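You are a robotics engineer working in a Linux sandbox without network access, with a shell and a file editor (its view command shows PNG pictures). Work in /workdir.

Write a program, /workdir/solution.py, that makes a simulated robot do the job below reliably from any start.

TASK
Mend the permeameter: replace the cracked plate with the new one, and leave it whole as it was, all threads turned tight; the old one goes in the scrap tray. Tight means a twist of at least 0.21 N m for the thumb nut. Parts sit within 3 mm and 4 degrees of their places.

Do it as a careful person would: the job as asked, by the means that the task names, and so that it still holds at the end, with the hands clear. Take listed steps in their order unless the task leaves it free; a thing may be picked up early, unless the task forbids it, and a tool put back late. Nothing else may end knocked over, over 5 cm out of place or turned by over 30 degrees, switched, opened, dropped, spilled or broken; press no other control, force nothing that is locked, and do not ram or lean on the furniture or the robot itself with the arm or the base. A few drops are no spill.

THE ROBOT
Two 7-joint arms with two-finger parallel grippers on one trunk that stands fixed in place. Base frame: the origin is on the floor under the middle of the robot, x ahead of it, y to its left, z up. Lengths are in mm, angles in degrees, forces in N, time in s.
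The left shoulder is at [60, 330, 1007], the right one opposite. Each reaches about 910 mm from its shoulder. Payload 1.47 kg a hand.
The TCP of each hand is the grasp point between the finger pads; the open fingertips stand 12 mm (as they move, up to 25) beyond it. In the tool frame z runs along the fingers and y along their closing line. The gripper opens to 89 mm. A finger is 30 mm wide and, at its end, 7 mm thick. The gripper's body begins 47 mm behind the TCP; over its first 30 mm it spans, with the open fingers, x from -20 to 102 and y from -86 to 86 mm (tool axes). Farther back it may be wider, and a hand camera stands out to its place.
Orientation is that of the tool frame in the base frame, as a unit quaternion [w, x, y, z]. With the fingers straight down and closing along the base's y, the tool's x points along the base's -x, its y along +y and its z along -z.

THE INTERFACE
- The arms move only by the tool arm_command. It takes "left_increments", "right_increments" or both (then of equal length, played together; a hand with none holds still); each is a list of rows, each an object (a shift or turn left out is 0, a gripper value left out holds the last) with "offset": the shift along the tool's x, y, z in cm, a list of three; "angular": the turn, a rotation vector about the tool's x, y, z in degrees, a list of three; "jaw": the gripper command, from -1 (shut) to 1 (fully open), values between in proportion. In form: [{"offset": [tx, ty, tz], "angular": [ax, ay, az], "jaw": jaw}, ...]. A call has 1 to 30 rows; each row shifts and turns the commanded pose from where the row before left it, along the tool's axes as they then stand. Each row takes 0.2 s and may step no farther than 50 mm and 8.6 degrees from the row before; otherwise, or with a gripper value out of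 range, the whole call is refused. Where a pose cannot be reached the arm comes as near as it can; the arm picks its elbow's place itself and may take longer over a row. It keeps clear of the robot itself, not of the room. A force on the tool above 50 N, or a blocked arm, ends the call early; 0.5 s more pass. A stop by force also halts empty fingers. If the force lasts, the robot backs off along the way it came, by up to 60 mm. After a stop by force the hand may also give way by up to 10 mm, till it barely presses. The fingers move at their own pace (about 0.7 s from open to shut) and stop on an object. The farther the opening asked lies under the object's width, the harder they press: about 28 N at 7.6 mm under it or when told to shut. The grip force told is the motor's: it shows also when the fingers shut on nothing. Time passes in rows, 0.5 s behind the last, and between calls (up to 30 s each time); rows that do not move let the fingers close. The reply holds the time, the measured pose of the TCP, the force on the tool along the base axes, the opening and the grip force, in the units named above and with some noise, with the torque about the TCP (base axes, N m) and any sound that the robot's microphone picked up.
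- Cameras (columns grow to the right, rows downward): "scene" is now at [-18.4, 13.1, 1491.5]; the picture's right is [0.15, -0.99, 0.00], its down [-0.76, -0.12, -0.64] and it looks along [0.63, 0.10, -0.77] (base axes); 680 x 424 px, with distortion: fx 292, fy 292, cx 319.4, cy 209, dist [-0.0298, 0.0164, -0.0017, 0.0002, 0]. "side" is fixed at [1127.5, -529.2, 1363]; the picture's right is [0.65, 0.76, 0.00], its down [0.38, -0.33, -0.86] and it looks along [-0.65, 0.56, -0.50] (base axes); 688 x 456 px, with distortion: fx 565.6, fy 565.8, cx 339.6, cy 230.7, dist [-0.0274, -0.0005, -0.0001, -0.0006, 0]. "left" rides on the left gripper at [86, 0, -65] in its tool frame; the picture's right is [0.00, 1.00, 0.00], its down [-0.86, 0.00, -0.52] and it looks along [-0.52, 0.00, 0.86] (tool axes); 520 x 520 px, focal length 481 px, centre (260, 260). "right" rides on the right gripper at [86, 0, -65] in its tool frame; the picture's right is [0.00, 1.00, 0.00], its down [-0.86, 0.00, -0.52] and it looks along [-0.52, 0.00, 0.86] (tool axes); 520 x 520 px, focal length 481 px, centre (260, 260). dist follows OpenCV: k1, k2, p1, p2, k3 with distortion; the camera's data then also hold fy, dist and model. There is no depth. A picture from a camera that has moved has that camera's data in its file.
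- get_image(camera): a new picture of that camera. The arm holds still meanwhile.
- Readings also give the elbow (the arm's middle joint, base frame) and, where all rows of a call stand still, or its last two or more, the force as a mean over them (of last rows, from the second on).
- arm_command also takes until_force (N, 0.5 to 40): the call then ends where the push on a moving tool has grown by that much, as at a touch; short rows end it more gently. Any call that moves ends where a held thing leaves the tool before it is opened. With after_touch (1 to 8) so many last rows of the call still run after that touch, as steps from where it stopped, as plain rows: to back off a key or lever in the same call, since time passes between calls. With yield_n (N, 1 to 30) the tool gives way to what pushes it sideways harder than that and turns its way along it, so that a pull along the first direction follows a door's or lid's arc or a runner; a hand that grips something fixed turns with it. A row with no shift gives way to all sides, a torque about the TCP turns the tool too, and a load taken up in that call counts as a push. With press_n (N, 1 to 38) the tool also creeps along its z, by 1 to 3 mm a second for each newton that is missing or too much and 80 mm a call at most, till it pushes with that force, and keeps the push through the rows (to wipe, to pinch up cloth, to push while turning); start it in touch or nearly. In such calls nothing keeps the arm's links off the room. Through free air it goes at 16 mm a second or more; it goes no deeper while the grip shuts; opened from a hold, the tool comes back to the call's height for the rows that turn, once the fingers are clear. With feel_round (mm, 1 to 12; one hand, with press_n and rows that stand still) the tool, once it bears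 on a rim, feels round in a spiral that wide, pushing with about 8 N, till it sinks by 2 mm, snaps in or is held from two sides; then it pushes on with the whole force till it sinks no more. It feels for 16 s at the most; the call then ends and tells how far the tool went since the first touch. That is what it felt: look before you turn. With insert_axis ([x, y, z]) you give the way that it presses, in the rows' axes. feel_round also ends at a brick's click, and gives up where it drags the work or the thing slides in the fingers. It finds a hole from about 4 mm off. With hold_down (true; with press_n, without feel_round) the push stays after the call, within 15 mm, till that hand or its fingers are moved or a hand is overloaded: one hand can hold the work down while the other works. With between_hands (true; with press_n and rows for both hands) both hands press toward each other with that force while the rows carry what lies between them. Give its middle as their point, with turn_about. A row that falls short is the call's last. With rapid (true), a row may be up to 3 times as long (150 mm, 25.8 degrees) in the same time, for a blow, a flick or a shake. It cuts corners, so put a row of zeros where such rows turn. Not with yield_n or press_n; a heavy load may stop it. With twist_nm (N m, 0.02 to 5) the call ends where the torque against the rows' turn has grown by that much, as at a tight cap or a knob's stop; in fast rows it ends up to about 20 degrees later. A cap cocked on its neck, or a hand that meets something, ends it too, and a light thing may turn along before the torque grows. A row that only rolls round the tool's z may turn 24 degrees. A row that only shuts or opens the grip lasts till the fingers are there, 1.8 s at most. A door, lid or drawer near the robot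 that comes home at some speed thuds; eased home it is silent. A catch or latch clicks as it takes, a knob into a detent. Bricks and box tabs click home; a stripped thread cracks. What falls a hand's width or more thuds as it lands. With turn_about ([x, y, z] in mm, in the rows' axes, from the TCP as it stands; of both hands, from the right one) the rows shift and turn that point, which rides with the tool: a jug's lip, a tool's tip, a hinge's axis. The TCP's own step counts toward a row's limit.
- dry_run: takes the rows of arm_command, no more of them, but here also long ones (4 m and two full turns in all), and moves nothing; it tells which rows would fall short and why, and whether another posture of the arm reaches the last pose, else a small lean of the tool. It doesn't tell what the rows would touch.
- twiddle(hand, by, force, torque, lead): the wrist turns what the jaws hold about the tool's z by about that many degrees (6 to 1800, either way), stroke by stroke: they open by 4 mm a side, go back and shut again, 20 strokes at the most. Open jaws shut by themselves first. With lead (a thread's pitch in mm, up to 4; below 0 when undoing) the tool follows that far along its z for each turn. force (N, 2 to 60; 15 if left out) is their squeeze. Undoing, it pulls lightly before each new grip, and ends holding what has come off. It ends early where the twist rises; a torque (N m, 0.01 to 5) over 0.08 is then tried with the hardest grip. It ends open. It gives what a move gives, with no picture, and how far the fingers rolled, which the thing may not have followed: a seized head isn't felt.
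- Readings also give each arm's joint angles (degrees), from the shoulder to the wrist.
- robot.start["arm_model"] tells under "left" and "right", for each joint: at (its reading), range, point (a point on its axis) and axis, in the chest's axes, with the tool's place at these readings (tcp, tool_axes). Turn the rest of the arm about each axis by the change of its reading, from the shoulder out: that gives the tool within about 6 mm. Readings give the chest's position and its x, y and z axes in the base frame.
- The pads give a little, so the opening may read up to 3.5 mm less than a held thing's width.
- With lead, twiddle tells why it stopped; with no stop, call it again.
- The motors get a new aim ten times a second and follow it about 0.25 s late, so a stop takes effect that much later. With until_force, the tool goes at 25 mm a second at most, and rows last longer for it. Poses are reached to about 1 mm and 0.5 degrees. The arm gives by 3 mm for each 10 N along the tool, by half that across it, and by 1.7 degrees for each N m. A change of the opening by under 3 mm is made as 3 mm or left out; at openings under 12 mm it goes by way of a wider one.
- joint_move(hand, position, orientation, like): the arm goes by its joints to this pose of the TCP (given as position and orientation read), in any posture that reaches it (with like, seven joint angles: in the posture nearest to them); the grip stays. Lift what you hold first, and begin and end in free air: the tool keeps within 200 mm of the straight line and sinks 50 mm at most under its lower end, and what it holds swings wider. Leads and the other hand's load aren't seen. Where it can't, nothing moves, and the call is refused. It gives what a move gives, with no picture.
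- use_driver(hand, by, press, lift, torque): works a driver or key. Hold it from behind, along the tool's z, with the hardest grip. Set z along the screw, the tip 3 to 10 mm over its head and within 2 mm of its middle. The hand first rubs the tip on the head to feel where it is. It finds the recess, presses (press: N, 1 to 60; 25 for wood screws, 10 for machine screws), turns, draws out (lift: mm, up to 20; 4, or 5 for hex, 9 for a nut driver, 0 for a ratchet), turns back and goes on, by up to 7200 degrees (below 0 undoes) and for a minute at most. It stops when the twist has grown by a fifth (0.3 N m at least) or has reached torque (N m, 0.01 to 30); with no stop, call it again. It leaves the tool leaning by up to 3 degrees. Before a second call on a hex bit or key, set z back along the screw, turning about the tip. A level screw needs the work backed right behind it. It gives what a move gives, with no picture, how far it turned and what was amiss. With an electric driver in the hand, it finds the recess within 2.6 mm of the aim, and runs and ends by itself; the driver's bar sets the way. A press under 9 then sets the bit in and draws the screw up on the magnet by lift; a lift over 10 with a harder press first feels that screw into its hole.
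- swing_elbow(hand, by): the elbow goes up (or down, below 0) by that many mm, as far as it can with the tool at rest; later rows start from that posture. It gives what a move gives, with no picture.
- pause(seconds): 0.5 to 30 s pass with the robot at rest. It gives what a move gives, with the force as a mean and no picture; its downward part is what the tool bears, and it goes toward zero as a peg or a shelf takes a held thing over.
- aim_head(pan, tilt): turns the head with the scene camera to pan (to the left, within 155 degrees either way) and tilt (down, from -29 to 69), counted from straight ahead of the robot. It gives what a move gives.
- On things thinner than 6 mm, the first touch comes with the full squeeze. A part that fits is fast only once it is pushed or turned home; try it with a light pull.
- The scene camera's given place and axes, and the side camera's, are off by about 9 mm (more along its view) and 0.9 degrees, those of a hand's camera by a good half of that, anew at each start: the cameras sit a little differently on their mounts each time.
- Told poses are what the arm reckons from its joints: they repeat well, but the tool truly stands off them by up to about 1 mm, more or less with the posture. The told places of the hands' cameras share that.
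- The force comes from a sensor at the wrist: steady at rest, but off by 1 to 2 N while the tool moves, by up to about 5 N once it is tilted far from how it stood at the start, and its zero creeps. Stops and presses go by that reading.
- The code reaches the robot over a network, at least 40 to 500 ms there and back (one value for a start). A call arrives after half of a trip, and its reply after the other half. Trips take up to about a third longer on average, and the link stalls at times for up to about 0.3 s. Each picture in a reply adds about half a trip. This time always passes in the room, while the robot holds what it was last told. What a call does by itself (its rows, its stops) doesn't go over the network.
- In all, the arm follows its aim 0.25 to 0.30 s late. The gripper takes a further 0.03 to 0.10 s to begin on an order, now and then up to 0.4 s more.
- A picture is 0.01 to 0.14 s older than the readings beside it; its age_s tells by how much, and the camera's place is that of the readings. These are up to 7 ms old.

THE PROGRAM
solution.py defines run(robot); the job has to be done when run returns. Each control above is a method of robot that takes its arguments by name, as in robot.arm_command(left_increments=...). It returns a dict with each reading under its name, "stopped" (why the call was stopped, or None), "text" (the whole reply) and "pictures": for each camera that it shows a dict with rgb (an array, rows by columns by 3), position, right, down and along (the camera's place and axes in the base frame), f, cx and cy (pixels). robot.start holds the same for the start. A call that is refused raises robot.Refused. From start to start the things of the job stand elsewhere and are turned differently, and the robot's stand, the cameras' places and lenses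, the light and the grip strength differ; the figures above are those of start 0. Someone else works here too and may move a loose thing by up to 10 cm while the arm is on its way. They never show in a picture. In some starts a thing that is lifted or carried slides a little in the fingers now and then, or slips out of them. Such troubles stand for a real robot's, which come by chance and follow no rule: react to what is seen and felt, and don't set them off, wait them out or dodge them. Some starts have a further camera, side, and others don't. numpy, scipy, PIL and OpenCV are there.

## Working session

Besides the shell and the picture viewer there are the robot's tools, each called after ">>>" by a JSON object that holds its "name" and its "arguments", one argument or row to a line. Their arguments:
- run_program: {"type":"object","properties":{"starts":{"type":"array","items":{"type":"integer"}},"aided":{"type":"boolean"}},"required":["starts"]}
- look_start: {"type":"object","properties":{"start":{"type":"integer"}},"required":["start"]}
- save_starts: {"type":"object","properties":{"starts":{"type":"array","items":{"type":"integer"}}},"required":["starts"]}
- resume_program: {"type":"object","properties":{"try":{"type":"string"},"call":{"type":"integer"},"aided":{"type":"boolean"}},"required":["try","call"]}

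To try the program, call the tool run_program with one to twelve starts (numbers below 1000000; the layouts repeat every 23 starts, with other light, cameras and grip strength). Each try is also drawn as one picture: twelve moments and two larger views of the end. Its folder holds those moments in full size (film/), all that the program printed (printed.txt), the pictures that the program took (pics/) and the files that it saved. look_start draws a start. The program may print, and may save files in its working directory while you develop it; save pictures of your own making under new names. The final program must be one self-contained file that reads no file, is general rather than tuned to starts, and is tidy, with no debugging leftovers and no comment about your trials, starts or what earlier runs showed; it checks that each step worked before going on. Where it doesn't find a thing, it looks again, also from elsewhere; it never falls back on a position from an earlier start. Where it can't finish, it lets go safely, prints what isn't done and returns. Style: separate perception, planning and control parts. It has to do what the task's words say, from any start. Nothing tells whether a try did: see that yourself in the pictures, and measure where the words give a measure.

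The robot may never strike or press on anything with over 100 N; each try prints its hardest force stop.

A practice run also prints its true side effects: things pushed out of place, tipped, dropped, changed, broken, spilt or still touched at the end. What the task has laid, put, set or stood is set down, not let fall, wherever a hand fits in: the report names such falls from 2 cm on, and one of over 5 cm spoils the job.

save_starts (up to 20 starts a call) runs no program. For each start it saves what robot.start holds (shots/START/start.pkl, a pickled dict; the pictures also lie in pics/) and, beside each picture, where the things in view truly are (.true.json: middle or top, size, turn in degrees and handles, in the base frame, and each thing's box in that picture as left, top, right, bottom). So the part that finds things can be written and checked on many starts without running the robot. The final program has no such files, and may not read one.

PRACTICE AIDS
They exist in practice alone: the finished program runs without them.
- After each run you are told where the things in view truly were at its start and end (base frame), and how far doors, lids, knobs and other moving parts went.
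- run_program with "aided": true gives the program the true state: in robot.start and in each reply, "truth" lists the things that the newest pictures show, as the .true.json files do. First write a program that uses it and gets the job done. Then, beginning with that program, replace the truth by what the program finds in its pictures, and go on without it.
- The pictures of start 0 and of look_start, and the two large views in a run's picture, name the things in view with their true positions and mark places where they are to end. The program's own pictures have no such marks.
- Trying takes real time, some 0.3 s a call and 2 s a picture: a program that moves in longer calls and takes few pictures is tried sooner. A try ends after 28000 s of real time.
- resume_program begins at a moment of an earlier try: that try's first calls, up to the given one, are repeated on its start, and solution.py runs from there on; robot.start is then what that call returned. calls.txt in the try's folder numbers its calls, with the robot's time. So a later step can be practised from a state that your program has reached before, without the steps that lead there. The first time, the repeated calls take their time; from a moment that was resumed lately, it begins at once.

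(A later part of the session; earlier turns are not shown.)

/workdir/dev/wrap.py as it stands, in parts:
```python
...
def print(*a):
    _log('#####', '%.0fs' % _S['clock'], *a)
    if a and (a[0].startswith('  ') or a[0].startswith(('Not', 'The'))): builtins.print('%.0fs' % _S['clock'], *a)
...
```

View /workdir/runs/030_start0/film.png

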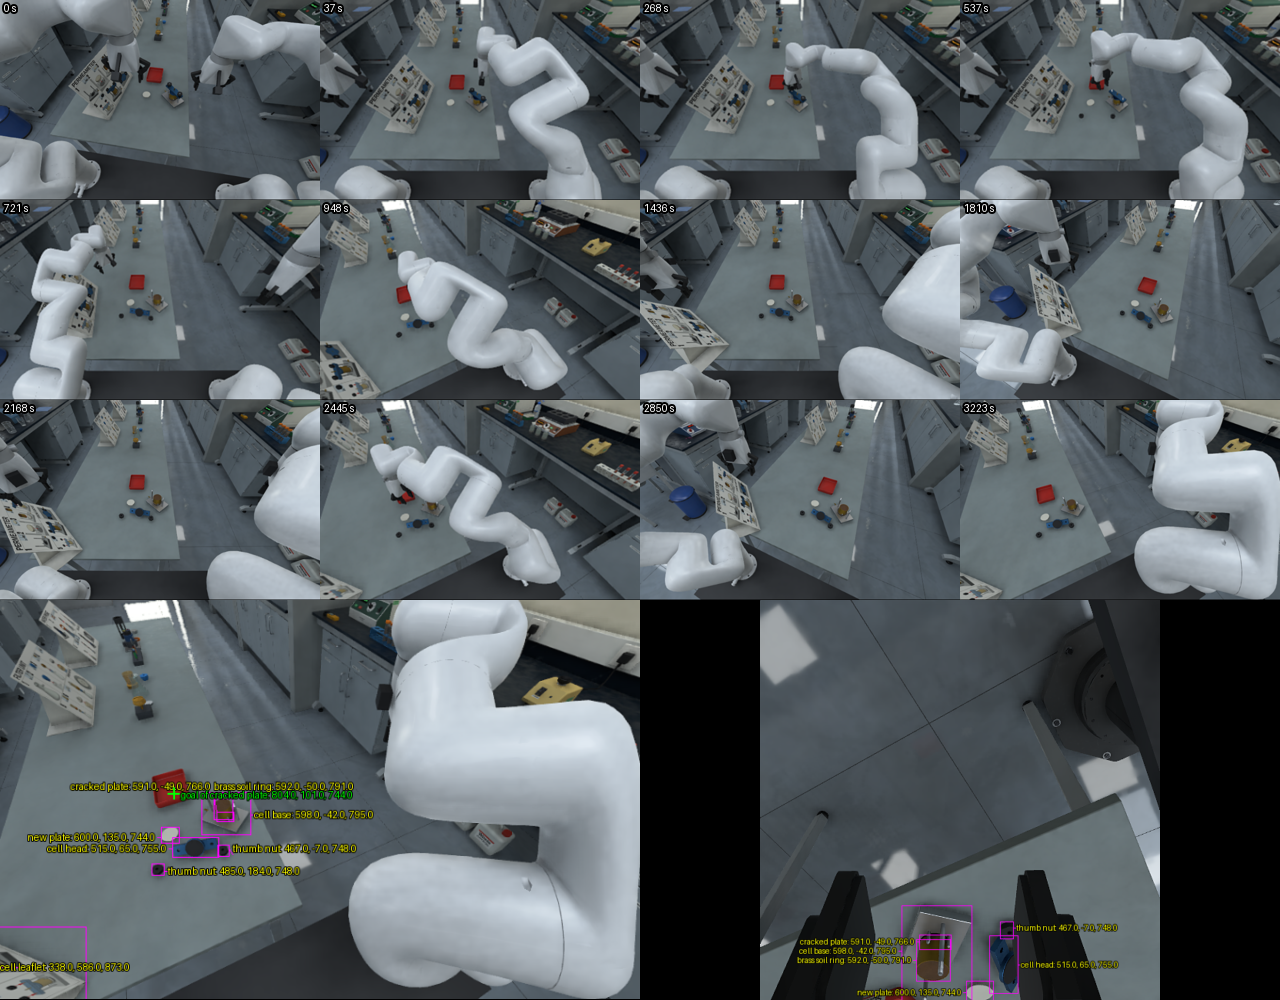

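```bash
cd /workdir && cat > dev/drift.py <<'E'
import re,sys,glob,numpy as np
for run in sorted(glob.glob('/workdir/runs/%s*'%sys.argv[1])):
    out=[]
    for side in 'lr':
        sw=[]
        for l in open(run+'/log.txt'):
            m=re.match(r'(\d+) (\d+)s %s \S+ .*?p\[([^\]]*)\].* J (-?\d+),(-?\d+),(-?\d+),(-?\d+)'%side,l)
            if m and 'aim_head' not in l:
                p=np.array(m[3].split(),float);j=np.radians([float(m[k]) for k in (4,5,6)])
                # tilt of the elbow's hinge axis from level
                sw.append((np.degrees(np.arcsin(np.sin(j[1])*np.sin(j[2]))),int(m[2]),int(m[4]),int(m[5]),int(m[6])))
        if len(sw)>8:
            s=np.array(sw);k=abs(s[:,0]).argmax();out.append('%s max %4.0f at %5ds J %s end %4.0f'%(side,s[k,0],s[k,1],s[k,2:].astype(int),s[-8,0]))
    print(run[-12:],' | '.join(out))
E
python dev/drift.py 029; python dev/drift.py 030; grep -E "^[0-9]+ (7[0-9][0-9]|8[0-9][0-9]|9[0-4][0-9])s l" runs/030_start0/log.txt | cut -c1-130 | grep -v idle | head -24; cat src/x_arm.py | head -40
```

```text
029_start115 l max   13 at   725s J [ 14 -40 -21] end    1 | r max   26 at   270s J [ 6 46 37] end    4
029_start116 r max  -51 at    54s J [ 45  62 -62] end   -5
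029_start117 l max  -28 at    37s J [ 43  47 -40] end   10 | r max  -44 at   633s J [ 61  49 -68] end  -32
029_start118 l max   45 at    36s J [-36  47  76] end    2 | r max  -33 at   676s J [ 30  60 -39] end  -21
029_start119 l max   23 at   753s J [ 9 76 24] end   -5 | r max   20 at     8s J [ 28 -44 -29] end   -3
029_start120 l max  -31 at    39s J [ 26  57 -38] end   -3 | r max   26 at   700s J [16 60 31] end    9
029_start121 l max   34 at    71s J [-8 54 44] end    1
029_start122 l max  -49 at    37s J [ 33  62 -59] end   -1 | r max   64 at  1018s J [176 -64 -93] end   22
029_start123 l max  -28 at    39s J [ 46  45 -42] end    7 | r max  -37 at   646s J [ 76  42 -63] end  -31
029_start124 l max  -29 at    37s J [ 51  39 -50] end   -2
029_start125 r max  -48 at    44s J [ 44  62 -58] end   12
029_start126 l max  -43 at    36s J [ 40  60 -52] end    6 | r max  -41 at   644s J [ 54  52 -56] end  -24
s/030_start0 l max   67 at  2083s J [147 -67 -86] end  -29 | r max   69 at  1684s J [175 -69 -89] end  -19
s/030_start1 l max   66 at  2489s J [146 -66 -86] end   -2 | r max   76 at   838s J [163 -78 -82] end  -48
/030_start10 l max   33 at   848s J [ 2 45 50] end   25 | r max  -29 at   929s J [ 16  57 -35] end  -25
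/030_start11 l max   36 at   900s J [ 4 49 52] end   21 | r max  -45 at   934s J [ 56  56 -59] end  -29
s/030_start2 l max  -66 at   818s J [-92 -66  86] end  -15 | r max   17 at  1918s J [ 23 -42 -26] end   15
s/030_start3 l max  -20 at    42s J [ 37  34 -37] end    7
s/030_start4 l max  -76 at   863s J [-130  -76   88] end  -76 | r max  -46 at   900s J [ 34  65 -53] end  -27
s/030_start5 l max  -42 at    43s J [ 29  60 -51] end    3
s/030_start6 l max  -49 at    37s J [ 27  60 -60] end   -1
s/030_start7 l max  -80 at   932s J [-76 -84  98] end  -69
s/030_start8 l max  -43 at    39s J [ 50  53 -58] end   -1
s/030_start9 l max  -83 at  2367s J [ 33  85 -95] end  -67 | r max  -20 at  3095s J [  2  47 -28] end   17
212 700s l 9rows  p[763.3 356.5 911. ] F[ 0.3 -1.7  1.5] Mz 0.04 w 89.2 g 0 J 16,49,-32,-12  [follow<move<hover<views]
215 704s l 9rows  p[740.2 439.1 911. ] F[ 0.7  0.  -0.1] Mz -0.01 w 88.8 g 0 J -3,61,-32,46  [follow<move<hover<views]
218 708s l 9rows  p[747.5 389.2 910.1] F[ 1.3  0.2 -0.1] Mz 0.04 w 88.8 g 0 J 14,63,-49,117  [follow<move<hover<views]
221 716s l 17rows  p[810.6 350.6 962.8] F[ 0.9  0.3 -0.2] Mz 0.01 w 88.8 g 0 J 10,58,-32,-9  [follow<move<hover<views]
224 721s l 17rows  p[776.3 296.3 909.8] F[ 0.6 -0.2  0. ] Mz 0.02 w 88.8 g 0 J 9,58,-16,-130  [follow<move<hover<views]
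227 725s l 9rows  p[773.9 264.1 909.9] F[ 0.7  0.1 -0.5] Mz 0.03 w 88.8 g 0 J 19,61,-28,-59  [follow<move<hover<views]
230 728s l 9rows  p[803.9 350.9 911.1] F[ 0.8  0.6 -0.2] Mz -0.01 w 88.8 g 0 J 9,60,-29,-8  [follow<move<hover<views]
233 732s l 9rows  p[769.7 434.  910.5] F[ 1.1 -0.5  0.4] Mz -0.02 w 88.8 g 0 J -2,63,-33,44  [follow<move<hover<views]
236 735s l 9rows  p[777.5 383.3 909.9] F[ 1.   0.1 -0.4] Mz 0.02 w 88.8 g 0 J 13,64,-46,118  [follow<move<hover<views]
239 745s l 17rows  p[ 329.5  430.9 1119.4] F[1. 0. 0.] Mz 0.02 w 88.8 g 0 J 109,45,-151,92  [follow<move<hover<rest]
279 827s l 17rows  p[780.1 461.2 960.7] F[1.  0.5 0.2] Mz -0.01 w 88.8 g 0 J 153,-60,-132,12  [follow<move<hover<views]
282 832s l 17rows  p[740.2 487.9 909.2] F[0.8 0.2 0. ] Mz 0.03 w 88.8 g 0 J 156,-60,-144,140  [follow<move<hover<views]
285 835s l 9rows  p[724.1 538.1 909.2] F[ 1.1  0.1 -0.1] Mz -0.02 w 88.8 g 0 J 142,-65,-127,66  [follow<move<hover<views]
288 839s l 9rows  p[763.1 457.8 910.1] F[ 0.5  0.1 -0.1] Mz 0.01 w 88.8 g 0 J 144,-60,-123,18  [follow<move<hover<views]
291 842s l 9rows  p[754.1 369.5 910.1] F[1.3 0.6 0.6] Mz 0.05 w 88.8 g 0 J 163,-65,-123,-40  [follow<move<hover<views]
294 845s l 9rows  p[752.6 406.3 910. ] F[ 0.5  0.1 -0.1] Mz 0.01 w 88.8 g 0 J 153,-68,-112,-110  [follow<move<hover<views]
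297 853s l 16rows  p[ 329.5  430.3 1119.1] F[ 1.   0.6 -0.2] Mz 0.01 w 88.8 g 0 J 53,-56,-37,-70  [follow<move<hover<rest]
319 899s l 14rows  p[691.  515.4 952.8] F[ 0.7  0.3 -0.2] Mz 0.01 w 88.8 g 0 J 138,-50,-130,15  [follow<move<hover<views]
322 905s l 17rows  p[626.9 529.9 909.8] F[ 1.2  0.6 -0.4] Mz -0.03 w 88.8 g 0 J 141,-36,-149,141  [follow<move<hover<views]
325 908s l 9rows  p[607.3 578.4 909.6] F[ 1.1 -0.5  0.4] Mz 0.03 w 88.8 g 0 J 121,-43,-134,67  [follow<move<hover<views]
328 912s l 9rows  p[643.3 500.2 910.1] F[ 0.6  0.4 -0.5] Mz 0.01 w 88.8 g 0 J 117,-38,-121,23  [follow<move<hover<views]
331 915s l 9rows  p[654.5 414.4 909.5] F[ 0.8  0.7 -0.3] Mz 0.05 w 88.8 g 0 J 139,-50,-120,-30  [follow<move<hover<views]
334 918s l 9rows  p[636.8 447.1 910.1] F[ 0.5 -0.1 -0.3] Mz 0.01 w 88.8 g 0 J 117,-54,-103,-95  [follow<move<hover<views]
337 925s l 13rows  p[ 329.2  430.8 1119.9] F[ 0.7  0.9 -0.4] Mz 0.00 w 88.8 g 0 J 49,-54,-36,-58  [follow<move<hover<rest]
# ---------------------------------------------------------------- reach
SHOULDER = {"left": np.array([60.0, 330.0, 1007.0]), "right": np.array([60.0, -330.0, 1007.0])}
ARM_LENGTH, WRIST_BACK, WRIST_ASIDE = 648.9, 247.0, 76.0
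CAMERA_AT, CAMERA_ALONG = np.array([86.0, 0.0, -65.0]), np.array([-0.518, 0.0, 0.855])


def azimuth(side, point):
    return bearing(np.asarray(point)[:2] - SHOULDER[side][:2])


def slack(side, tool):
    """How far the arm is from its full stretch at this pose."""
    axis = tool[:3, 2]
    arm = tool[:3, 3] - WRIST_BACK * axis - SHOULDER[side]
    along = arm @ axis
    return ARM_LENGTH - np.hypot(along, np.linalg.norm(arm - along * axis) - WRIST_ASIDE)


def view_pose(side, target, distance, roll, pitch=0.0):
    yaw = azimuth(side, target) + roll
    tool = tool_pose((0, 0, 0), yaw, lean_toward(yaw, pitch))
    tool = shifted(tool, target - tool[:3, :3] @ (CAMERA_AT + distance * CAMERA_ALONG))
    while slack(side, tool) < 6:
        tool = turned_about(tool, target, lean_toward(azimuth(side, target), 1.0))
    return tool


class Link:
    def __init__(self, robot):
        self.robot = robot
        self.state = robot.start

    def call(self, name, **arguments):
        self.state = getattr(self.robot, name)(**arguments)
        return self.state


class Arm:
    def __init__(self, link, side):
        self.link, self.side = link, side
```

```bash
cd /workdir; ls; wc -l src/*.py; cat build.sh; cat src/p1_geom.py
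```

```text
build.sh
dev
pics
runs
shots
solution.py
src
src_v0
src_v1
src_v2
src_v3
src_v4
src_v5
src_v6
src_v7
start0
view
   96 src/p1_geom.py
  151 src/p2_model.py
  415 src/p3_see.py
  389 src/p4_plan.py
  246 src/p5_control.py
  472 src/p6_job.py
   88 src/x_arm.py
 1857 total
#!/bin/bash
# build.sh [final]
cd /workdir
out=""
for f in src/p[1-9]_*.py; do [ -n "$out" ] && printf '\n\n'; cat $f | sed -e '/./,$!d'; out=1; done > /tmp/sol.py
if [ "$1" != final ]; then cat dev/wrap.py >> /tmp/sol.py; [ -n "$1" ] && cat "$1" >> /tmp/sol.py; fi
python -m py_compile /tmp/sol.py && cp /tmp/sol.py solution.py && wc -l solution.py
import itertools
from contextlib import suppress
from dataclasses import dataclass
from functools import cached_property

import cv2
import numpy as np
from scipy import ndimage
from scipy.spatial.transform import Rotation

# ======================================================================
# GEOMETRY (mm, degrees; a pose is a 4 x 4 matrix in the base frame)
# ======================================================================

UP = np.array([0.0, 0.0, 1.0])
FINGERS_DOWN = np.diag([-1.0, 1.0, -1.0])


def rot(vector):
    return Rotation.from_rotvec(vector, degrees=True).as_matrix()


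def rotvec(matrix):
    return Rotation.from_matrix(matrix).as_rotvec(degrees=True)


def pose(position=(0.0, 0.0, 0.0), matrix=np.eye(3)):
    out = np.eye(4)
    out[:3, :3], out[:3, 3] = matrix, position
    return out


def upright(position, yaw=0.0):
    return pose(position, rot(yaw * UP))


def inverse(p):
    return pose(-p[:3, :3].T @ p[:3, 3], p[:3, :3].T)


def apply(p, points):
    return np.asarray(points) @ p[:3, :3].T + p[:3, 3]


def shifted(p, shift):
    return pose(p[:3, 3] + shift, p[:3, :3])


def at_height(p, z):
    return shifted(p, (z - p[2, 3]) * UP)


def turned_about(p, point, vector):
    return pose(point, rot(vector)) @ pose(-np.asarray(point)) @ p


def direction(angle):
    return np.array([np.cos(np.radians(angle)), np.sin(np.radians(angle)), 0.0])


def bearing(vector):
    return float(np.degrees(np.arctan2(vector[1], vector[0])))


def wrap(angle, period=360.0):
    return (angle + period / 2) % period - period / 2


def span(a, b):
    """Level distance between two points."""
    return float(np.hypot(a[0] - b[0], a[1] - b[1]))


def yaw_of(p):
    return bearing(p[:3, 0])


def tilt_of(p):
    return float(np.degrees(np.arccos(np.clip(abs(p[2, 2]), 0.0, 1.0))))


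def tool_pose(position, yaw, swing=(0.0, 0.0, 0.0)):
    """Fingers down, turned by yaw, then swung about a level rotation vector."""
    return pose(position, rot(swing) @ rot(yaw * UP) @ FINGERS_DOWN)


def yaw_and_swing(tool):
    axis = np.cross(-UP, tool[:3, 2])
    swing = axis / max(np.linalg.norm(axis), 1e-9) * tilt_of(tool)
    return bearing(-(rot(-swing) @ tool[:3, 0])), swing


def lean_toward(heading, angle):
    """The swing that points the fingers toward a compass heading."""
    return np.cross(-UP, direction(heading)) * angle
```

```bash
cd /workdir; cat src/p2_model.py
```

```text
# ======================================================================
# MODELS of the robot and of the parts (a part's origin is the middle of its underside)
# ======================================================================

SHOULDER = {"left": np.array([60.0, 330.0, 1007.0]), "right": np.array([60.0, -330.0, 1007.0])}
ARM_LENGTH, WRIST_BACK, WRIST_ASIDE = 648.9, 247.0, 76.0
CAMERA = pose([86.0, 0.0, -65.0], np.array([[0.0, -0.8554, -0.518], [1.0, 0.0, 0.0], [0.0, -0.518, 0.8554]]))
WIDE_OPEN = 89.0


def fingertip(opening):
    """How far the fingertips stand beyond the TCP; the fingers swing on links."""
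    return np.sqrt(55.0 ** 2 - (35.465 - (WIDE_OPEN - opening) / 2) ** 2) - 29.34


def hand_points(opening):
    """Points on the outside of the fingers, the body, the camera and the wrist, in the tool's axes."""
    fingers = [(x, sign * (opening / 2 + y), fingertip(opening) - z) for x in range(-15, 16, 6) for sign in (1, -1)
               for y, z in ((0, 0), (7, 0), (12, 25), (18, 32), (25, 40), (33, 47), (42, 55))]
    across = (-36, -12, 12, 36)
    return np.array([*fingers, *itertools.product((-20, 0, 20), across, [-47]), *itertools.product(range(-60, 41, 25), across, [-90]),
                     *itertools.product((70, 92, 115), (-16, 0, 16), [-60]), *itertools.product((-50, 0, 50), (-50, 0, 50), [-160]),
                     *itertools.product((-120, -60, 0, 50), (-55, 0, 55), [-230])])


def circle(radius, x=0.0, y=0.0, count=32):
    angle = np.arange(count) * 2 * np.pi / count
    return np.column_stack([x + radius * np.cos(angle), y + radius * np.sin(angle)])


def rectangle(length, width, x=0.0, y=0.0):
    return np.array([[1, 1], [-1, 1], [-1, -1], [1, -1]]) * [length / 2, width / 2] + [x, y]


def along_outline(outline, spacing):
    """Points along a closed outline with their unit tangents."""
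    sides = np.roll(outline, -1, 0) - outline
    lengths = np.linalg.norm(sides, axis=1)
    counts = np.maximum(1, np.round(lengths / spacing)).astype(int)
    index = np.repeat(np.arange(len(outline)), counts)
    share = np.concatenate([(np.arange(n) + 0.5) / n for n in counts])
    return outline[index] + share[:, None] * sides[index], (sides / lengths[:, None])[index]


def face_points(outline, level, scales):
    """Points spread over a level face, on shrunk copies of its outline."""
    flat = np.vstack([along_outline(outline, 6.0)[0] * scale for scale in scales])
    return np.column_stack([flat, np.full(len(flat), level)])


@dataclass
class Prism:
    """An upright solid.

    `edges` names those that show well: t(op) or only its f(ar) side, s(ides), b(ottom); c if it has the part's colour.
    """
    outline: np.ndarray
    low: float
    high: float
    edges: str = "ts"

    def moved(self, shift, edges):
        return Prism(self.outline + shift[:2], self.low + shift[2], self.high + shift[2], edges)

    @cached_property
    def faces(self):
        """Outward normals and offsets of the planes that bound it; the underside comes last."""
        hull = self.outline[cv2.convexHull(np.float32(self.outline), returnPoints=False)[:, 0]]
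        sides = np.roll(hull, -1, 0) - hull
        normals = np.column_stack([sides[:, 1], -sides[:, 0], np.zeros(len(hull))]) / np.linalg.norm(sides, axis=1)[:, None]
        return np.vstack([normals, UP, -UP]), np.r_[np.sum(normals[:, :2] * hull, 1), self.high, -self.low]


@dataclass(eq=False)
class Shape:
    """`face` is the flat outline of one colour, at `level`, by which the part is first picked out."""
    prisms: list
    colour: str
    face: np.ndarray
    level: float
    period: float = 0.0         # its look repeats after this turn; 0 if it is round


def mark(outline, level):
    """A line on a face, such as the rim of a hole."""
    return Prism(outline, level, level, "t")


USUAL_BENCH_HEIGHT = 740.0      # only to begin the search; the true height is then seen and felt
BASE_TOP, GASKET_TOP, PIN_TOP, POST_X, POST_TOP = 17.5, 22.0, 45.0, 50.0, 110.0
HEAD_DISC_TOP, TRAY_FLOOR = 10.3, 4.0
PITCH, THREAD_TRAVEL = 1.25, 7.3
NUT_OUTLINE = circle(15.45 + 0.65 * np.cos(np.arange(56) * np.pi / 4), count=56)
HEAD_OUTLINE = np.vstack([[[66, -16], [66, 16]], circle(29)[3:14], [[-66, 16], [-66, -16]], circle(29)[19:30]])

BASE = Shape([Prism(rectangle(132.3, 88), 0, BASE_TOP, "t"), Prism(circle(27), BASE_TOP, GASKET_TOP, "tc")]
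             + [Prism(circle(4, x, count=16), BASE_TOP, POST_TOP - 1, "s") for x in (-POST_X, POST_X)]
             + [mark(circle(3.1, x, count=16), POST_TOP) for x in (-POST_X, POST_X)]
             + [Prism(circle(3, x, y, 8), BASE_TOP, PIN_TOP, "") for x in (-22, 22) for y in (-22, 22)]
             + [Prism(rectangle(176, 8), 4, 13, "")],
             "black", circle(27), GASKET_TOP, 180)
NEW_PLATE = Shape([Prism(circle(27.1), 1, 8.1, "tsb"), Prism(circle(27.1), 8.1, 8.1, "c")], "white", circle(27), 9)
OLD_PLATE = Shape([Prism(circle(27.1), 1, 8.1, "tsbc")], "brown", circle(27), 9)
RING = Shape([Prism(circle(27), 0, 40.3, "tsbc"), mark(circle(25.4), 40.3)], "brown", circle(27), 40)
HEAD = Shape([Prism(circle(29), 0, HEAD_DISC_TOP, "tsc"), Prism(rectangle(132.2, 32), 10.4, 22, "tsbc"), Prism(circle(2.55, count=12), 22, 42, "t")]
             + [mark(circle(4.9, x, count=16), 22) for x in (-POST_X, POST_X)], "blue", HEAD_OUTLINE, 22, 180)
NUT = Shape([Prism(NUT_OUTLINE, 0, 16.2, "tsc"), mark(circle(4.3, count=14), 16.2)], "black", circle(15.5), 16.2, 360 / 7)
NUT_WITH_HUB = Shape([Prism(NUT_OUTLINE, 5.4, 16.2, "tsbc"), Prism(circle(8, count=16), 0, 5.4, "sbc"), NUT.prisms[1]],
                     "black", NUT.face, NUT.level, NUT.period)
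TRAY_OUTLINE = np.vstack([circle(7, x, y, 12)[[3 * k, 3 * k + 1, 3 * k + 2, (3 * k + 3) % 12]] for k, (x, y) in enumerate(rectangle(135.7, 100.3))])
TRAY = Shape([Prism(TRAY_OUTLINE, 0, 27.3, "tc")], "red", rectangle(150, 115), 28, 180)

TRAY_WALLS = ([Prism(rectangle(150, 4, 0, y), 0, 28) for y in (-55.5, 55.5)]
              + [Prism(rectangle(4, 115, x, 0), 0, 28) for x in (-73, 73)])
CELL_BULK = [Prism(rectangle(176, 88), 0, BASE_TOP), Prism(rectangle(134, 58), 0, POST_TOP + 3)]


@dataclass(eq=False)
class Part:
    name: str
    shape: Shape
    width: float = 0.0          # between the pads
    tips: float = 0.0           # how far over its underside the fingertips grip
    waist: float = 0.0          # how far over its underside the middle of what they grip is
    seat: tuple = (0, 0, 0)     # its place in the cell
    entry: float = 0.0          # its height in the cell when it meets the pins or posts that guide it
    place: np.ndarray = None    # where it was last seen

    @property
    def opening(self):
        return self.width + 13

    @property
    def thin(self):
        return self.shape.level < 10

    @property
    def all_round(self):
        """Its shape as seen from any side; an upright nut hides the hub that it stands on."""
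        return NUT_WITH_HUB if self.shape is NUT else self.shape


def cell_shape(stack, untouched=False):
    """The base with these parts on it. Once a part has been moved, its edges no longer tell where the base is."""
    top = next((part for part in reversed(stack) if part.shape is not NUT), Part("base", BASE))
    prisms = [prism.moved(np.zeros(3), prism.edges.replace("c", "") if stack else prism.edges) for prism in BASE.prisms]
    for part in stack:
        for prism in part.shape.prisms:
            edges = "" if part is not top else prism.edges if untouched else "c" * ("c" in prism.edges)
            prisms.append(prism.moved(part.seat, edges))
    return Shape(prisms, top.shape.colour, top.shape.face, top.seat[2] + top.shape.level, 180)
```

```bash
cd /workdir; cat src/p3_see.py
```

```text
# ======================================================================
# PERCEPTION
# ======================================================================

SEARCH_REACH = 130.0


def finger_boxes(opening):
    return [Prism(rectangle(34, 46, 0, sign * (opening / 2 + 22.5)), -50, fingertip(opening) + 1.5, "") for sign in (1, -1)]


def hidden(eye, points, prisms):
    """Which of the points the prisms hide from the eye; all in the prisms' frame."""
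    rays = points - eye
    ends = 1 - 0.8 / np.linalg.norm(rays, axis=1)
    out = np.zeros(len(points), bool)
    for prism in prisms:
        if prism.high <= prism.low:
            continue
        normals, offsets = prism.faces
        rate = rays @ normals.T
        cut = (offsets - 0.3 - normals @ eye) / np.where(np.abs(rate) < 1e-9, 1e-9, rate)
        enter = np.where(rate < 0, cut, 0).max(1)
        leave = np.where(rate >= 0, cut, np.inf).min(1)
        out |= enter < np.minimum(leave, ends)
    return out


class Picture:
    """A picture with its camera. `screens` are (pose, prisms) known to stand in the view; `cast` is the camera's tint."""

    def __init__(self, data, tcp=None, opening=None, mount=np.eye(4), cast=None):
        axes = Rotation.from_matrix(np.column_stack([data["right"], data["down"], data["along"]])).as_matrix()
        self.told, self.screens = pose(data["position"], axes), []
        if tcp is not None:
            self.tool = pose(tcp, axes @ CAMERA[:3, :3].T)
            self.told, self.screens = self.tool @ CAMERA, [(self.tool, finger_boxes(opening))]
        self.camera = self.told @ mount
        self.focal = np.array([data["f"], data.get("fy", data["f"])])
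        self.centre = np.array([data["cx"], data["cy"]])
        self.distortion = np.array(data.get("dist", np.zeros(5)), float)
        self.rgb = cv2.GaussianBlur(np.float32(data["rgb"]), (0, 0), 0.7)
        self.tones, self.cast = self._tones(cv2.GaussianBlur(self.rgb, (0, 0), 0.8), cast)
        self.colours = {}
        self.grain = float(np.median(np.linalg.norm(self.rgb[:, 2:] - self.rgb[:, :-2], axis=2))) / 2

    @staticmethod
    def _tones(rgb, cast):
        """Log brightness, red over green and red over blue, counted from the grey of the bench; and that grey's tint."""
        log = np.log(rgb + 4)
        tones = np.dstack([log.mean(2), log[..., 0] - log[..., 1], log[..., 0] - log[..., 2]])
        sample = tones[::3, ::3].reshape(-1, 3)
        tint = np.abs(sample[:, 1:] - (np.median(sample[:, 1:], 0) if cast is None else cast)).max(1)
        greys = sample[tint <= max(0.25, np.percentile(tint, 2))]
        grey = np.median(greys[greys[:, 0] > np.percentile(greys[:, 0], 70) - 0.5], 0)
        return tones - grey, grey[1:] if cast is None else cast

    def project(self, points):
        local = apply(inverse(self.camera), points)
        x, y = np.moveaxis(local[..., :2] / np.maximum(local[..., 2:], 1.0), -1, 0)
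        k1, k2, p1, p2, k3 = self.distortion
        r2 = np.minimum(x * x + y * y, 4.0)
        gain = 1 + r2 * (k1 + r2 * (k2 + r2 * k3))
        bent = np.stack([x * gain + 2 * p1 * x * y + p2 * (r2 + 2 * x * x), y * gain + p1 * (r2 + 2 * y * y) + 2 * p2 * x * y], -1)
        return bent * self.focal + self.centre

    def shows(self, points, margin=3):
        pixels = self.project(points)
        out = np.all((pixels >= margin) & (pixels <= np.array(self.rgb.shape[1::-1]) - 1 - margin), axis=1)
        for place, prisms in self.screens:
            back = inverse(place)
            out[out] = ~hidden(apply(back, self.camera[:3, 3]), apply(back, points[out]), prisms)
        return out

    @staticmethod
    def sample(layer, pixels):
        return cv2.remap(layer, np.float32(pixels), None, cv2.INTER_LINEAR, borderMode=cv2.BORDER_REPLICATE)

    def colour(self, name):
        """How much each pixel looks like the named colour, from 0 to 1."""
        if name in self.colours:
            return self.colours[name]
        light, red, warm = np.moveaxis(self.tones, -1, 0)

        def above(value, limit, width):
            return np.clip((value - limit) / width + 0.5, 0, 1)

        self.colours[name] = np.float32({
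            "blue": lambda: above(-warm, 0.5, 0.3),
            "red": lambda: above(red, 0.62, 0.2),
            "brown": lambda: above(warm, 0.33, 0.15) * above(-red, -0.55, 0.1),
            "black": lambda: above(-light, 0.45, 0.3) * above(-np.abs(warm), -0.3, 0.15),
            "dark": lambda: above(-light, 0.25, 0.2) * above(-np.abs(warm), -0.3, 0.15),
            "white": lambda: above(light, 0.1, 0.25) * above(warm, 0.07, 0.08) * above(-warm, -0.32, 0.1),
            "pale": lambda: above(light, -0.6, 0.3) * above(-np.abs(warm - 0.17), -0.18, 0.1),
        }[name]())
        return self.colours[name]


def visible_edges(picture, shape, place, rough=False):
    """Points and tangents, in the part's frame, of the edges that the picture should show.

    If `rough`, only the outline of what has the part's colour.
    """
    eye = apply(inverse(place), picture.camera[:3, 3])
    pixel = np.linalg.norm(eye - shape.level * UP) / picture.focal[0]
    points, tangents = [np.zeros((0, 3))], [np.zeros((0, 3))]
    for prism in shape.prisms:
        wanted = prism.edges if not rough else "fsb" if "c" in prism.edges else ""
        flat, along = along_outline(prism.outline, 6 * pixel)
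        scale = (prism.high - prism.low) / (pixel * np.linalg.norm(eye - prism.high * UP))
        wall = scale * np.sum((eye[:2] - flat) * along[:, ::-1] * [1, -1], 1)
        far, near = (wall > 0.5) != (eye[2] > prism.high), (wall > 0.5) != (eye[2] < prism.low)
        for name, level, keep in (("t", prism.high, far | (wall > 4)), ("f", prism.high, far), ("b", prism.low, near)):
            if name in wanted:
                points.append(np.column_stack([flat[keep], np.full(keep.sum(), level)]))
                tangents.append(np.column_stack([along[keep], np.zeros(keep.sum())]))
        middle = prism.outline.mean(0) - eye[:2]
        angle = wrap(np.degrees(np.arctan2(*(prism.outline - eye[:2]).T[::-1])) - bearing(middle))
        count = int(scale * np.linalg.norm(middle) / 6)
        if "s" in wanted and count and np.ptp(angle) < 150:
            levels = prism.low + (np.arange(count) + 0.5) / count * (prism.high - prism.low)
            for corner, sign in ((angle.argmin(), 1), (angle.argmax(), -1)):
                points.append(np.column_stack([np.tile(prism.outline[corner], (count, 1)), levels]))
                tangents.append(np.tile(sign * UP, (count, 1)))
    points, tangents = np.vstack(points), np.vstack(tangents)
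    keep = picture.shows(apply(place, points)) & ~hidden(eye, points, shape.prisms)
    return points[keep], tangents[keep]


def edge_offsets(picture, pixels, normals, window, colour=None):
    """Along each outward normal: the way to the likeliest edge within about `window` pixels, and its weight.

    With a colour, only a place where that colour ends counts as an edge.
    """
    steps = np.arange(-np.ceil(2 * window) - 2, np.ceil(2 * window) + 3)
    line = pixels[:, None] + steps[:, None] * normals[:, None]
    across = (normals[:, ::-1] * [1, -1])[:, None]
    layer = picture.colour(colour) if colour else picture.rgb
    profile = np.mean([picture.sample(layer, line + k * across) for k in (-1.2, 0, 1.2)], 0)
    drop = (profile[:, :-2] - profile[:, 2:]) / 2
    slope, floor = (drop, 0.05) if colour else (np.linalg.norm(drop, axis=2), 1.0 + 1.5 * picture.grain)
    before, peak, after, steps = slope[:, :-2], slope[:, 1:-1], slope[:, 2:], steps[2:-2]
    merit = (peak >= before) * (peak > after) * np.sqrt(np.maximum(peak - floor, 0)) * np.exp(-0.5 * (steps / window) ** 2)
    best = np.arange(len(pixels)), merit.argmax(1)
    bend = np.minimum(before[best] - 2 * peak[best] + after[best], -1e-6)
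    offset = steps[best[1]] + np.clip(0.5 * (before[best] - after[best]) / bend, -0.5, 0.5)
    return offset, (merit[best] > 0) * np.clip((peak[best] - floor) / (2 * floor), 0, 1)


def twist(vector):
    return pose(vector[:3], rot(vector[3:]))


@dataclass
class Fit:
    place: np.ndarray
    mount: np.ndarray
    support: float      # the share of the model's edges that were found where they should be
    edges: int


def fit_edges(pictures, shape, guess, spread, mount_spread=np.zeros(6), rough=False):
    """Shift the part (and, if allowed, the camera on its mount) till its edges lie on those of the pictures.

    The spreads say how far each of x, y, z and the three turns may be off, in the part's or camera's axes.
    A rough guess is first drawn to the outline of the part's colour.
    """
    prior = 1 / np.maximum(np.r_[spread, mount_spread], 1e-4) ** 2
    state, found, total = np.zeros(12), 0, 0
    mount = inverse(pictures[0].told) @ pictures[0].camera
    rounds = [(w, shape.colour) for w in (20, 14, 10, 6, 4)] if rough else [(6, None), (4, None)]
    for window, colour in rounds + [(w, None) for w in (3, 2.5, 2, 1.5, 1.2, 1.2)]:
        normal, pull = np.diag(prior), -prior * state
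        place, found, total = guess @ twist(state[:6]), 0, 0
        for picture in pictures:
            picture.camera = picture.told @ mount @ twist(state[6:])
            points, tangents = visible_edges(picture, shape, place, bool(colour))
            if not len(points):
                continue
            world = apply(place, points)
            pixels = picture.project(world)
            normals = (picture.project(apply(place, points + 0.1 * tangents)) - pixels)[:, ::-1] * [-1, 1]
            normals /= np.maximum(np.linalg.norm(normals, axis=1, keepdims=True), 1e-9)
            offset, weight = edge_offsets(picture, pixels, normals, window, colour)
            found, total = found + np.sum((weight > 0) * (np.abs(offset) < 1.5)), total + len(points)
            local = apply(inverse(picture.camera), world)
            by_camera = np.column_stack([normals, -np.sum(normals * local[:, :2], 1) / local[:, 2]]) * picture.focal[0] / local[:, 2:]
            by_part = by_camera @ picture.camera[:3, :3].T @ place[:3, :3]
            slopes = np.hstack([by_part, np.radians(np.cross(points, by_part)), -by_camera, -np.radians(np.cross(local, by_camera))])
            weight = weight / (1 + (offset / (0.7 * window)) ** 2) / (16 if colour else 4)
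            normal, pull = normal + slopes.T @ (weight[:, None] * slopes), pull + slopes.T @ (weight * offset)
        state += np.linalg.solve(normal, pull)
    return Fit(guess @ twist(state[:6]), mount @ twist(state[6:]), found / max(total, 1), total)


def level_grid(middle, reach, step, z):
    """Points of a level square, indexed [y, x]."""
    offsets = np.arange(-reach, reach + step / 2, step)
    x, y = np.meshgrid(middle[0] + offsets, middle[1] + offsets)
    return np.dstack([x, y, np.full_like(x, z)])


def stamp(outline, yaw, step, grow=0.0):
    """A turned outline, grown by a margin, as a mask on a grid."""
    half = int((np.linalg.norm(outline, axis=1).max() + 14) / step) + 1
    corners = outline @ rot(yaw * UP)[:2, :2].T / step + half
    mask = cv2.fillPoly(np.zeros((2 * half + 1,) * 2, np.uint8), [np.int32(np.round(corners * 16))], 1, shift=4)
    return ndimage.distance_transform_edt(mask == 0) * step <= grow


def blobs(picture, shape, floor, middle, reach, count=3):
    """The likeliest places of a part standing at height `floor`, by the colour and outline of its face."""
    step = max(2.0, reach / 100)
    grid = level_grid(middle, reach + 80, step, floor + shape.level)
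    seen = np.float32(picture.shows(grid.reshape(-1, 3)).reshape(grid.shape[:2]))
    colour = picture.sample(picture.colour(shape.colour), picture.project(grid)) * seen

    def mean_over(mask):
        kernel = np.float32(mask) / mask.sum()
        share = cv2.filter2D(seen, -1, kernel, borderType=cv2.BORDER_CONSTANT)
        return cv2.filter2D(colour, -1, kernel, borderType=cv2.BORDER_CONSTANT) / np.maximum(share, 0.2), share

    yaws = np.arange(0, 180, 7.5) if shape.period == 180 else [0.0]
    scores = []
    for yaw in yaws:
        inside, share = mean_over(stamp(shape.face, yaw, step))
        around, _ = mean_over(stamp(shape.face, yaw, step, 12) & ~stamp(shape.face, yaw, step, 2))
        scores.append((inside - around) * np.clip(share / 0.7, 0, 1))
    best, turn = np.max(scores, 0), np.argmax(scores, 0)
    best[np.linalg.norm(grid[..., :2] - middle[:2], axis=2) > reach] = 0
    found = []
    while len(found) < count and best.max() > 0.25:
        cell = np.unravel_index(best.argmax(), best.shape)
        found.append((float(best[cell]), upright(grid[cell] - shape.level * UP, yaws[turn[cell]])))
        best[np.linalg.norm(grid - grid[cell], axis=2) < 1.5 * np.linalg.norm(shape.face, axis=1).min()] = 0
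    return found


def purity(picture, shape, place):
    """How much of the part's visible face has the part's colour; white may lie in shade, and black may gleam."""
    points = face_points(shape.face, shape.level, (0.5, 0.65, 0.8))
    eye = apply(inverse(place), picture.camera[:3, 3])
    points = apply(place, points[picture.shows(apply(place, points)) & ~hidden(eye, points, shape.prisms)])
    if len(points) < 8:
        return 0.0
    colour = picture.colour({"white": "pale", "black": "dark"}.get(shape.colour, shape.colour))
    return float(picture.sample(colour, picture.project(points)[None]).mean())


def best_fit(picture, shape, guesses, spread, rough=False):
    """The best of the fits from several guesses, or None if none has both the edges and the colour."""
    if shape is NUT:
        guesses = [guess @ upright((0, 0, 0), turn) for guess in guesses for turn in (0, 17, 34)]
    fits = [fit_edges([picture], shape, guess, spread, rough=rough) for guess in guesses]
    fits = [fit for fit in fits if fit.edges >= 22 and fit.support > 0.62 and purity(picture, shape, fit.place) > 0.55]
    return max(fits, key=lambda fit: fit.support, default=None)


def find(picture, shape, expected, reach, depth=0.3, possible=lambda point: True):
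    """Where an upright part stands, within `reach` of where it is expected; None if it is not seen.

    `depth` is how far its height may seem to be off; `possible` tells whether it can stand at a point.
    """
    spread = [6, 6, depth, 0, 0, 10 if shape.period else 0]
    fit = best_fit(picture, shape, [expected], spread)
    if fit is None or fit.support < 0.85 or not possible(fit.place[:3, 3]):
        fits = [fit]
        for _, place in blobs(picture, shape, expected[2, 3], expected[:3, 3], reach):
            hidden_turn = shape.period == 180 and len(shape.face) == len(BASE.face)
            turns = np.arange(0, 180, 10) if hidden_turn else [0]
            fits.append(best_fit(picture, shape, [place @ upright((0, 0, 0), turn) for turn in turns], spread, True))
        fits = [f for f in fits if f and possible(f.place[:3, 3])]
        fit = max(fits, key=lambda f: f.support - span(f.place[:3, 3], expected[:3, 3]) / 1000, default=None)
    if fit is None:
        return None
    turn = wrap(yaw_of(fit.place) - yaw_of(expected), shape.period) if shape.period else 0.0
    return upright(fit.place[:3, 3], yaw_of(expected) + turn)


def find_whole(picture, shape, expected, reach):
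    """As `find`, but only if most of the thing is in the picture."""
    place = find(picture, shape, expected, reach)
    rim = face_points(shape.face, shape.level, [1])
    return place if place is not None and picture.shows(apply(place, rim)).mean() > 0.7 else None


def find_cell(picture, stacks, expected):
    """Where the cell stands, if it is seen with one of these stacks of parts on it."""
    shape, spread = cell_shape(stacks[0]), [3, 3, 0, 0, 0, 3]
    fit = fit_edges([picture], shape, expected, spread)
    if fit.support < 0.9:
        guesses = [fit.place @ upright((x, y, 0), turn) for x, y in circle(5, count=6) for turn in (-3, 3)]
        fit = max([fit] + [fit_edges([picture], shape, guess, spread) for guess in guesses], key=lambda f: f.support)
    if fit.edges >= 50 and fit.support > 0.75:
        return fit.place
    places = (find(picture, cell_shape(stack), expected, SEARCH_REACH) for stack in stacks)
    return next((place for place in places if place is not None), None)


def find_on_cell(picture, part, seat):
    """The pose of a part that lies on the cell, be it seated or caught higher up; None if it is not there."""
    spread = [3, 3, 3, 3, 3, 10 if part.shape.period else 0]
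    fit = best_fit(picture, part.shape, [seat], spread)
    if fit is None or fit.support < 0.8:
        rises = np.linspace(0, part.entry - part.seat[2], 5)
        fits = [fit, best_fit(picture, part.shape, [shifted(seat, rise * UP) for rise in rises], [8, 8, 4, 8, 8, spread[5]], True)]
        fit = max((f for f in fits if f), key=lambda f: f.support, default=None)
    if fit is None:
        return None
    height, play = (fit.place[2, 3], 3) if part.shape is NUT else (seat[2, 3], 0)
    if abs(fit.place[2, 3] - height) < 4.5 and tilt_of(fit.place) < 5:
        guesses = [upright([*place[:2, 3], height], yaw_of(fit.place)) for place in (fit.place, seat)]
        level = best_fit(picture, part.shape, guesses, [3, 3, play, 0, 0, spread[5]])
        if level is not None and level.support > min(fit.support - 0.1, 0.8):
            return level.place
    return fit.place


def lumps(pictures, shape, middle, count=3):
    """The likeliest middles of something of the part's colour near a point of the bench, where the pictures agree."""
    step, radii = 4.0, np.linalg.norm(shape.face, axis=1)
    grid = np.stack([level_grid(middle, SEARCH_REACH, step, middle[2] + z) for z in np.arange(2, POST_TOP + 15, step)])
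    points = grid.reshape(-1, 3)
    colours = np.array([picture.sample(picture.colour(shape.colour), picture.project(np.vstack(grid))).ravel() for picture in pictures])
    likely, hull = np.sum(colours > 0.5, 0) >= 3, np.zeros(len(points))
    seen = np.array([picture.shows(points[likely]) for picture in pictures])
    hull[likely] = (np.sum(colours[:, likely] * seen, 0) / np.maximum(seen.sum(0), 3)) ** 4
    bulk = ndimage.gaussian_filter(hull.reshape(grid.shape[:3]), 0.4 * radii.min() / step, mode="constant").ravel()
    for _ in range(count):
        near = np.linalg.norm(points - points[bulk.argmax()], axis=1) < 1.4 * radii.max()
        if bulk.max() > 0.15:
            yield np.average(points[near], 0, hull[near] ** 2)
        bulk[near] = 0


def colour_within(picture, shape, place):
    """How much each pixel within the part's outline has the part's colour."""
    mask = np.zeros(picture.rgb.shape[:2], np.uint8)
    for prism in (prism for prism in shape.prisms if "c" in prism.edges):
        corners = [(*corner, level) for corner in prism.outline for level in (prism.low, prism.high)]
        cv2.fillConvexPoly(mask, cv2.convexHull(np.int32(picture.project(apply(place, corners)))), 1)
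    return picture.colour(shape.colour)[mask > 0]


def find_fallen(pictures, part, middle):
    """The pose of a part that stands, lies or leans near a point of the bench; None if it is not made out."""
    shape = part.all_round
    turns = [rot(tilt * direction(heading)) @ rot(spin * UP) for tilt in range(0, 91, 30) for heading in range(0, 360 if tilt else 1, 30)
             for spin in (range(0, 180, 20) if shape is HEAD else [0])]
    for point in lumps(pictures, shape, middle):
        clear = [picture for picture in pictures if picture.shows(point[None], 15)[0]]
        if len(clear) < 2:
            continue
        guesses = [pose(point, turn) @ pose(-part.waist * UP) for turn in turns]
        guesses.sort(key=lambda place: sum(np.sum(0.5 - colour_within(picture, shape, place)) for picture in clear))
        fits = [fit_edges(clear, shape, guess, [8, 8, 8, 20, 20, 20 * bool(shape.period)], rough=True) for guess in guesses[:12]]
        fit = max(fits, key=lambda f: f.support)
        colour = np.concatenate([colour_within(picture, shape, fit.place) for picture in clear])
        if fit.edges >= 80 and fit.support > 0.75 and colour.mean() > 0.55:
            return fit.place
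    return None


def find_in_hand(picture, shape, held):
    """A gripped part's pose in the tool's axes, given how it was thought to sit; None if it is not made out.

    The pads leave it free only to slide between them and to tip about their closing line.
    """
    guess, yaw = picture.tool @ held, {HEAD.period: 2, NUT.period: 10}.get(shape.period, 0)
    slides = [(x, 0, z) for x in (0, -4, 4) for z in (0, -3, -6, -9, 3)]
    best, needed = None, 0.0
    for shifts, tips in ((slides[:1], [0]), (slides, [0]), (slides, [-20, -12, -5, 5, 12, 20])):
        guesses = [guess @ pose(shift, rot([0, tip, 0])) for shift in shifts for tip in tips]
        spread = [3, 1.5, 3, 0, 5 * any(tips), yaw]
        fit = best_fit(picture, shape, guesses, spread)
        if fit is not None and fit.support > needed + 0.1 * any(tips):
            best, needed = fit_edges([picture], shape, fit.place, spread), fit.support
        if needed > 0.82:
            break
    if best is None:
        return None
    change = inverse(guess) @ best.place
    tip = np.degrees(np.arctan2(change[0, 2], change[2, 2]))
    return held @ pose(change[:3, 3], rot([0, tip, 0])) @ upright((0, 0, 0), yaw_of(change) if shape is HEAD else 0.0)


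def calibrate(pictures, places, shape):
    """The camera's true seat on the hand, and the part's pose, from views all round and what each of them found."""
    rows = [np.hstack([np.eye(3), -picture.told[:3, :3]]) for picture in pictures] + [np.eye(6)[3:] / 20]
    values = [apply(place, shape.level * UP) for place in places] + [np.zeros(3)]
    solution = np.linalg.lstsq(np.vstack(rows), np.concatenate(values), rcond=None)[0]
    for picture in pictures:
        picture.camera = picture.told @ pose(solution[3:])
    yaw = yaw_of(places[0]) + np.mean([wrap(yaw_of(place) - yaw_of(places[0]), 180) for place in places])
    return fit_edges(pictures, shape, upright(solution[:3] - shape.level * UP, yaw), [4, 4, 4, 0, 0, 3],
                     [4, 4, 6, 0.6, 0.6, 0.6], rough=True)


def plain_votes(picture, grid, start):
    """+1 where the picture shows bare top joined to the cells marked `start`, -1 where it shows anything else."""
    pixels = picture.project(grid)
    seen = picture.shows(grid.reshape(-1, 3)).reshape(grid.shape[:2])
    smooth = cv2.GaussianBlur(picture.tones, (0, 0), max(1.0, picture.focal[0] / 240)) * [1, 3, 3]
    slope = np.sqrt(sum(np.sum(np.gradient(smooth, axis=k) ** 2, 2) for k in (0, 1)))
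    slope = picture.sample(cv2.dilate(np.float32(slope), np.ones((3, 3))), pixels)
    tones = picture.sample(np.float32(smooth), pixels)
    if not np.any(seen & start):
        return np.zeros(grid.shape[:2])
    like = np.abs(tones - np.median(tones[seen & start], 0)).max(2) < 0.33
    plain = ndimage.binary_opening(seen & like & (slope < 0.006 + 2.2 * np.median(slope[seen & start])), iterations=2)
    labels, _ = ndimage.label(plain)
    joined = np.isin(labels, labels[plain & start])
    return np.where(joined, 1.0, -1.0) * ndimage.binary_erosion(seen, iterations=3)
```

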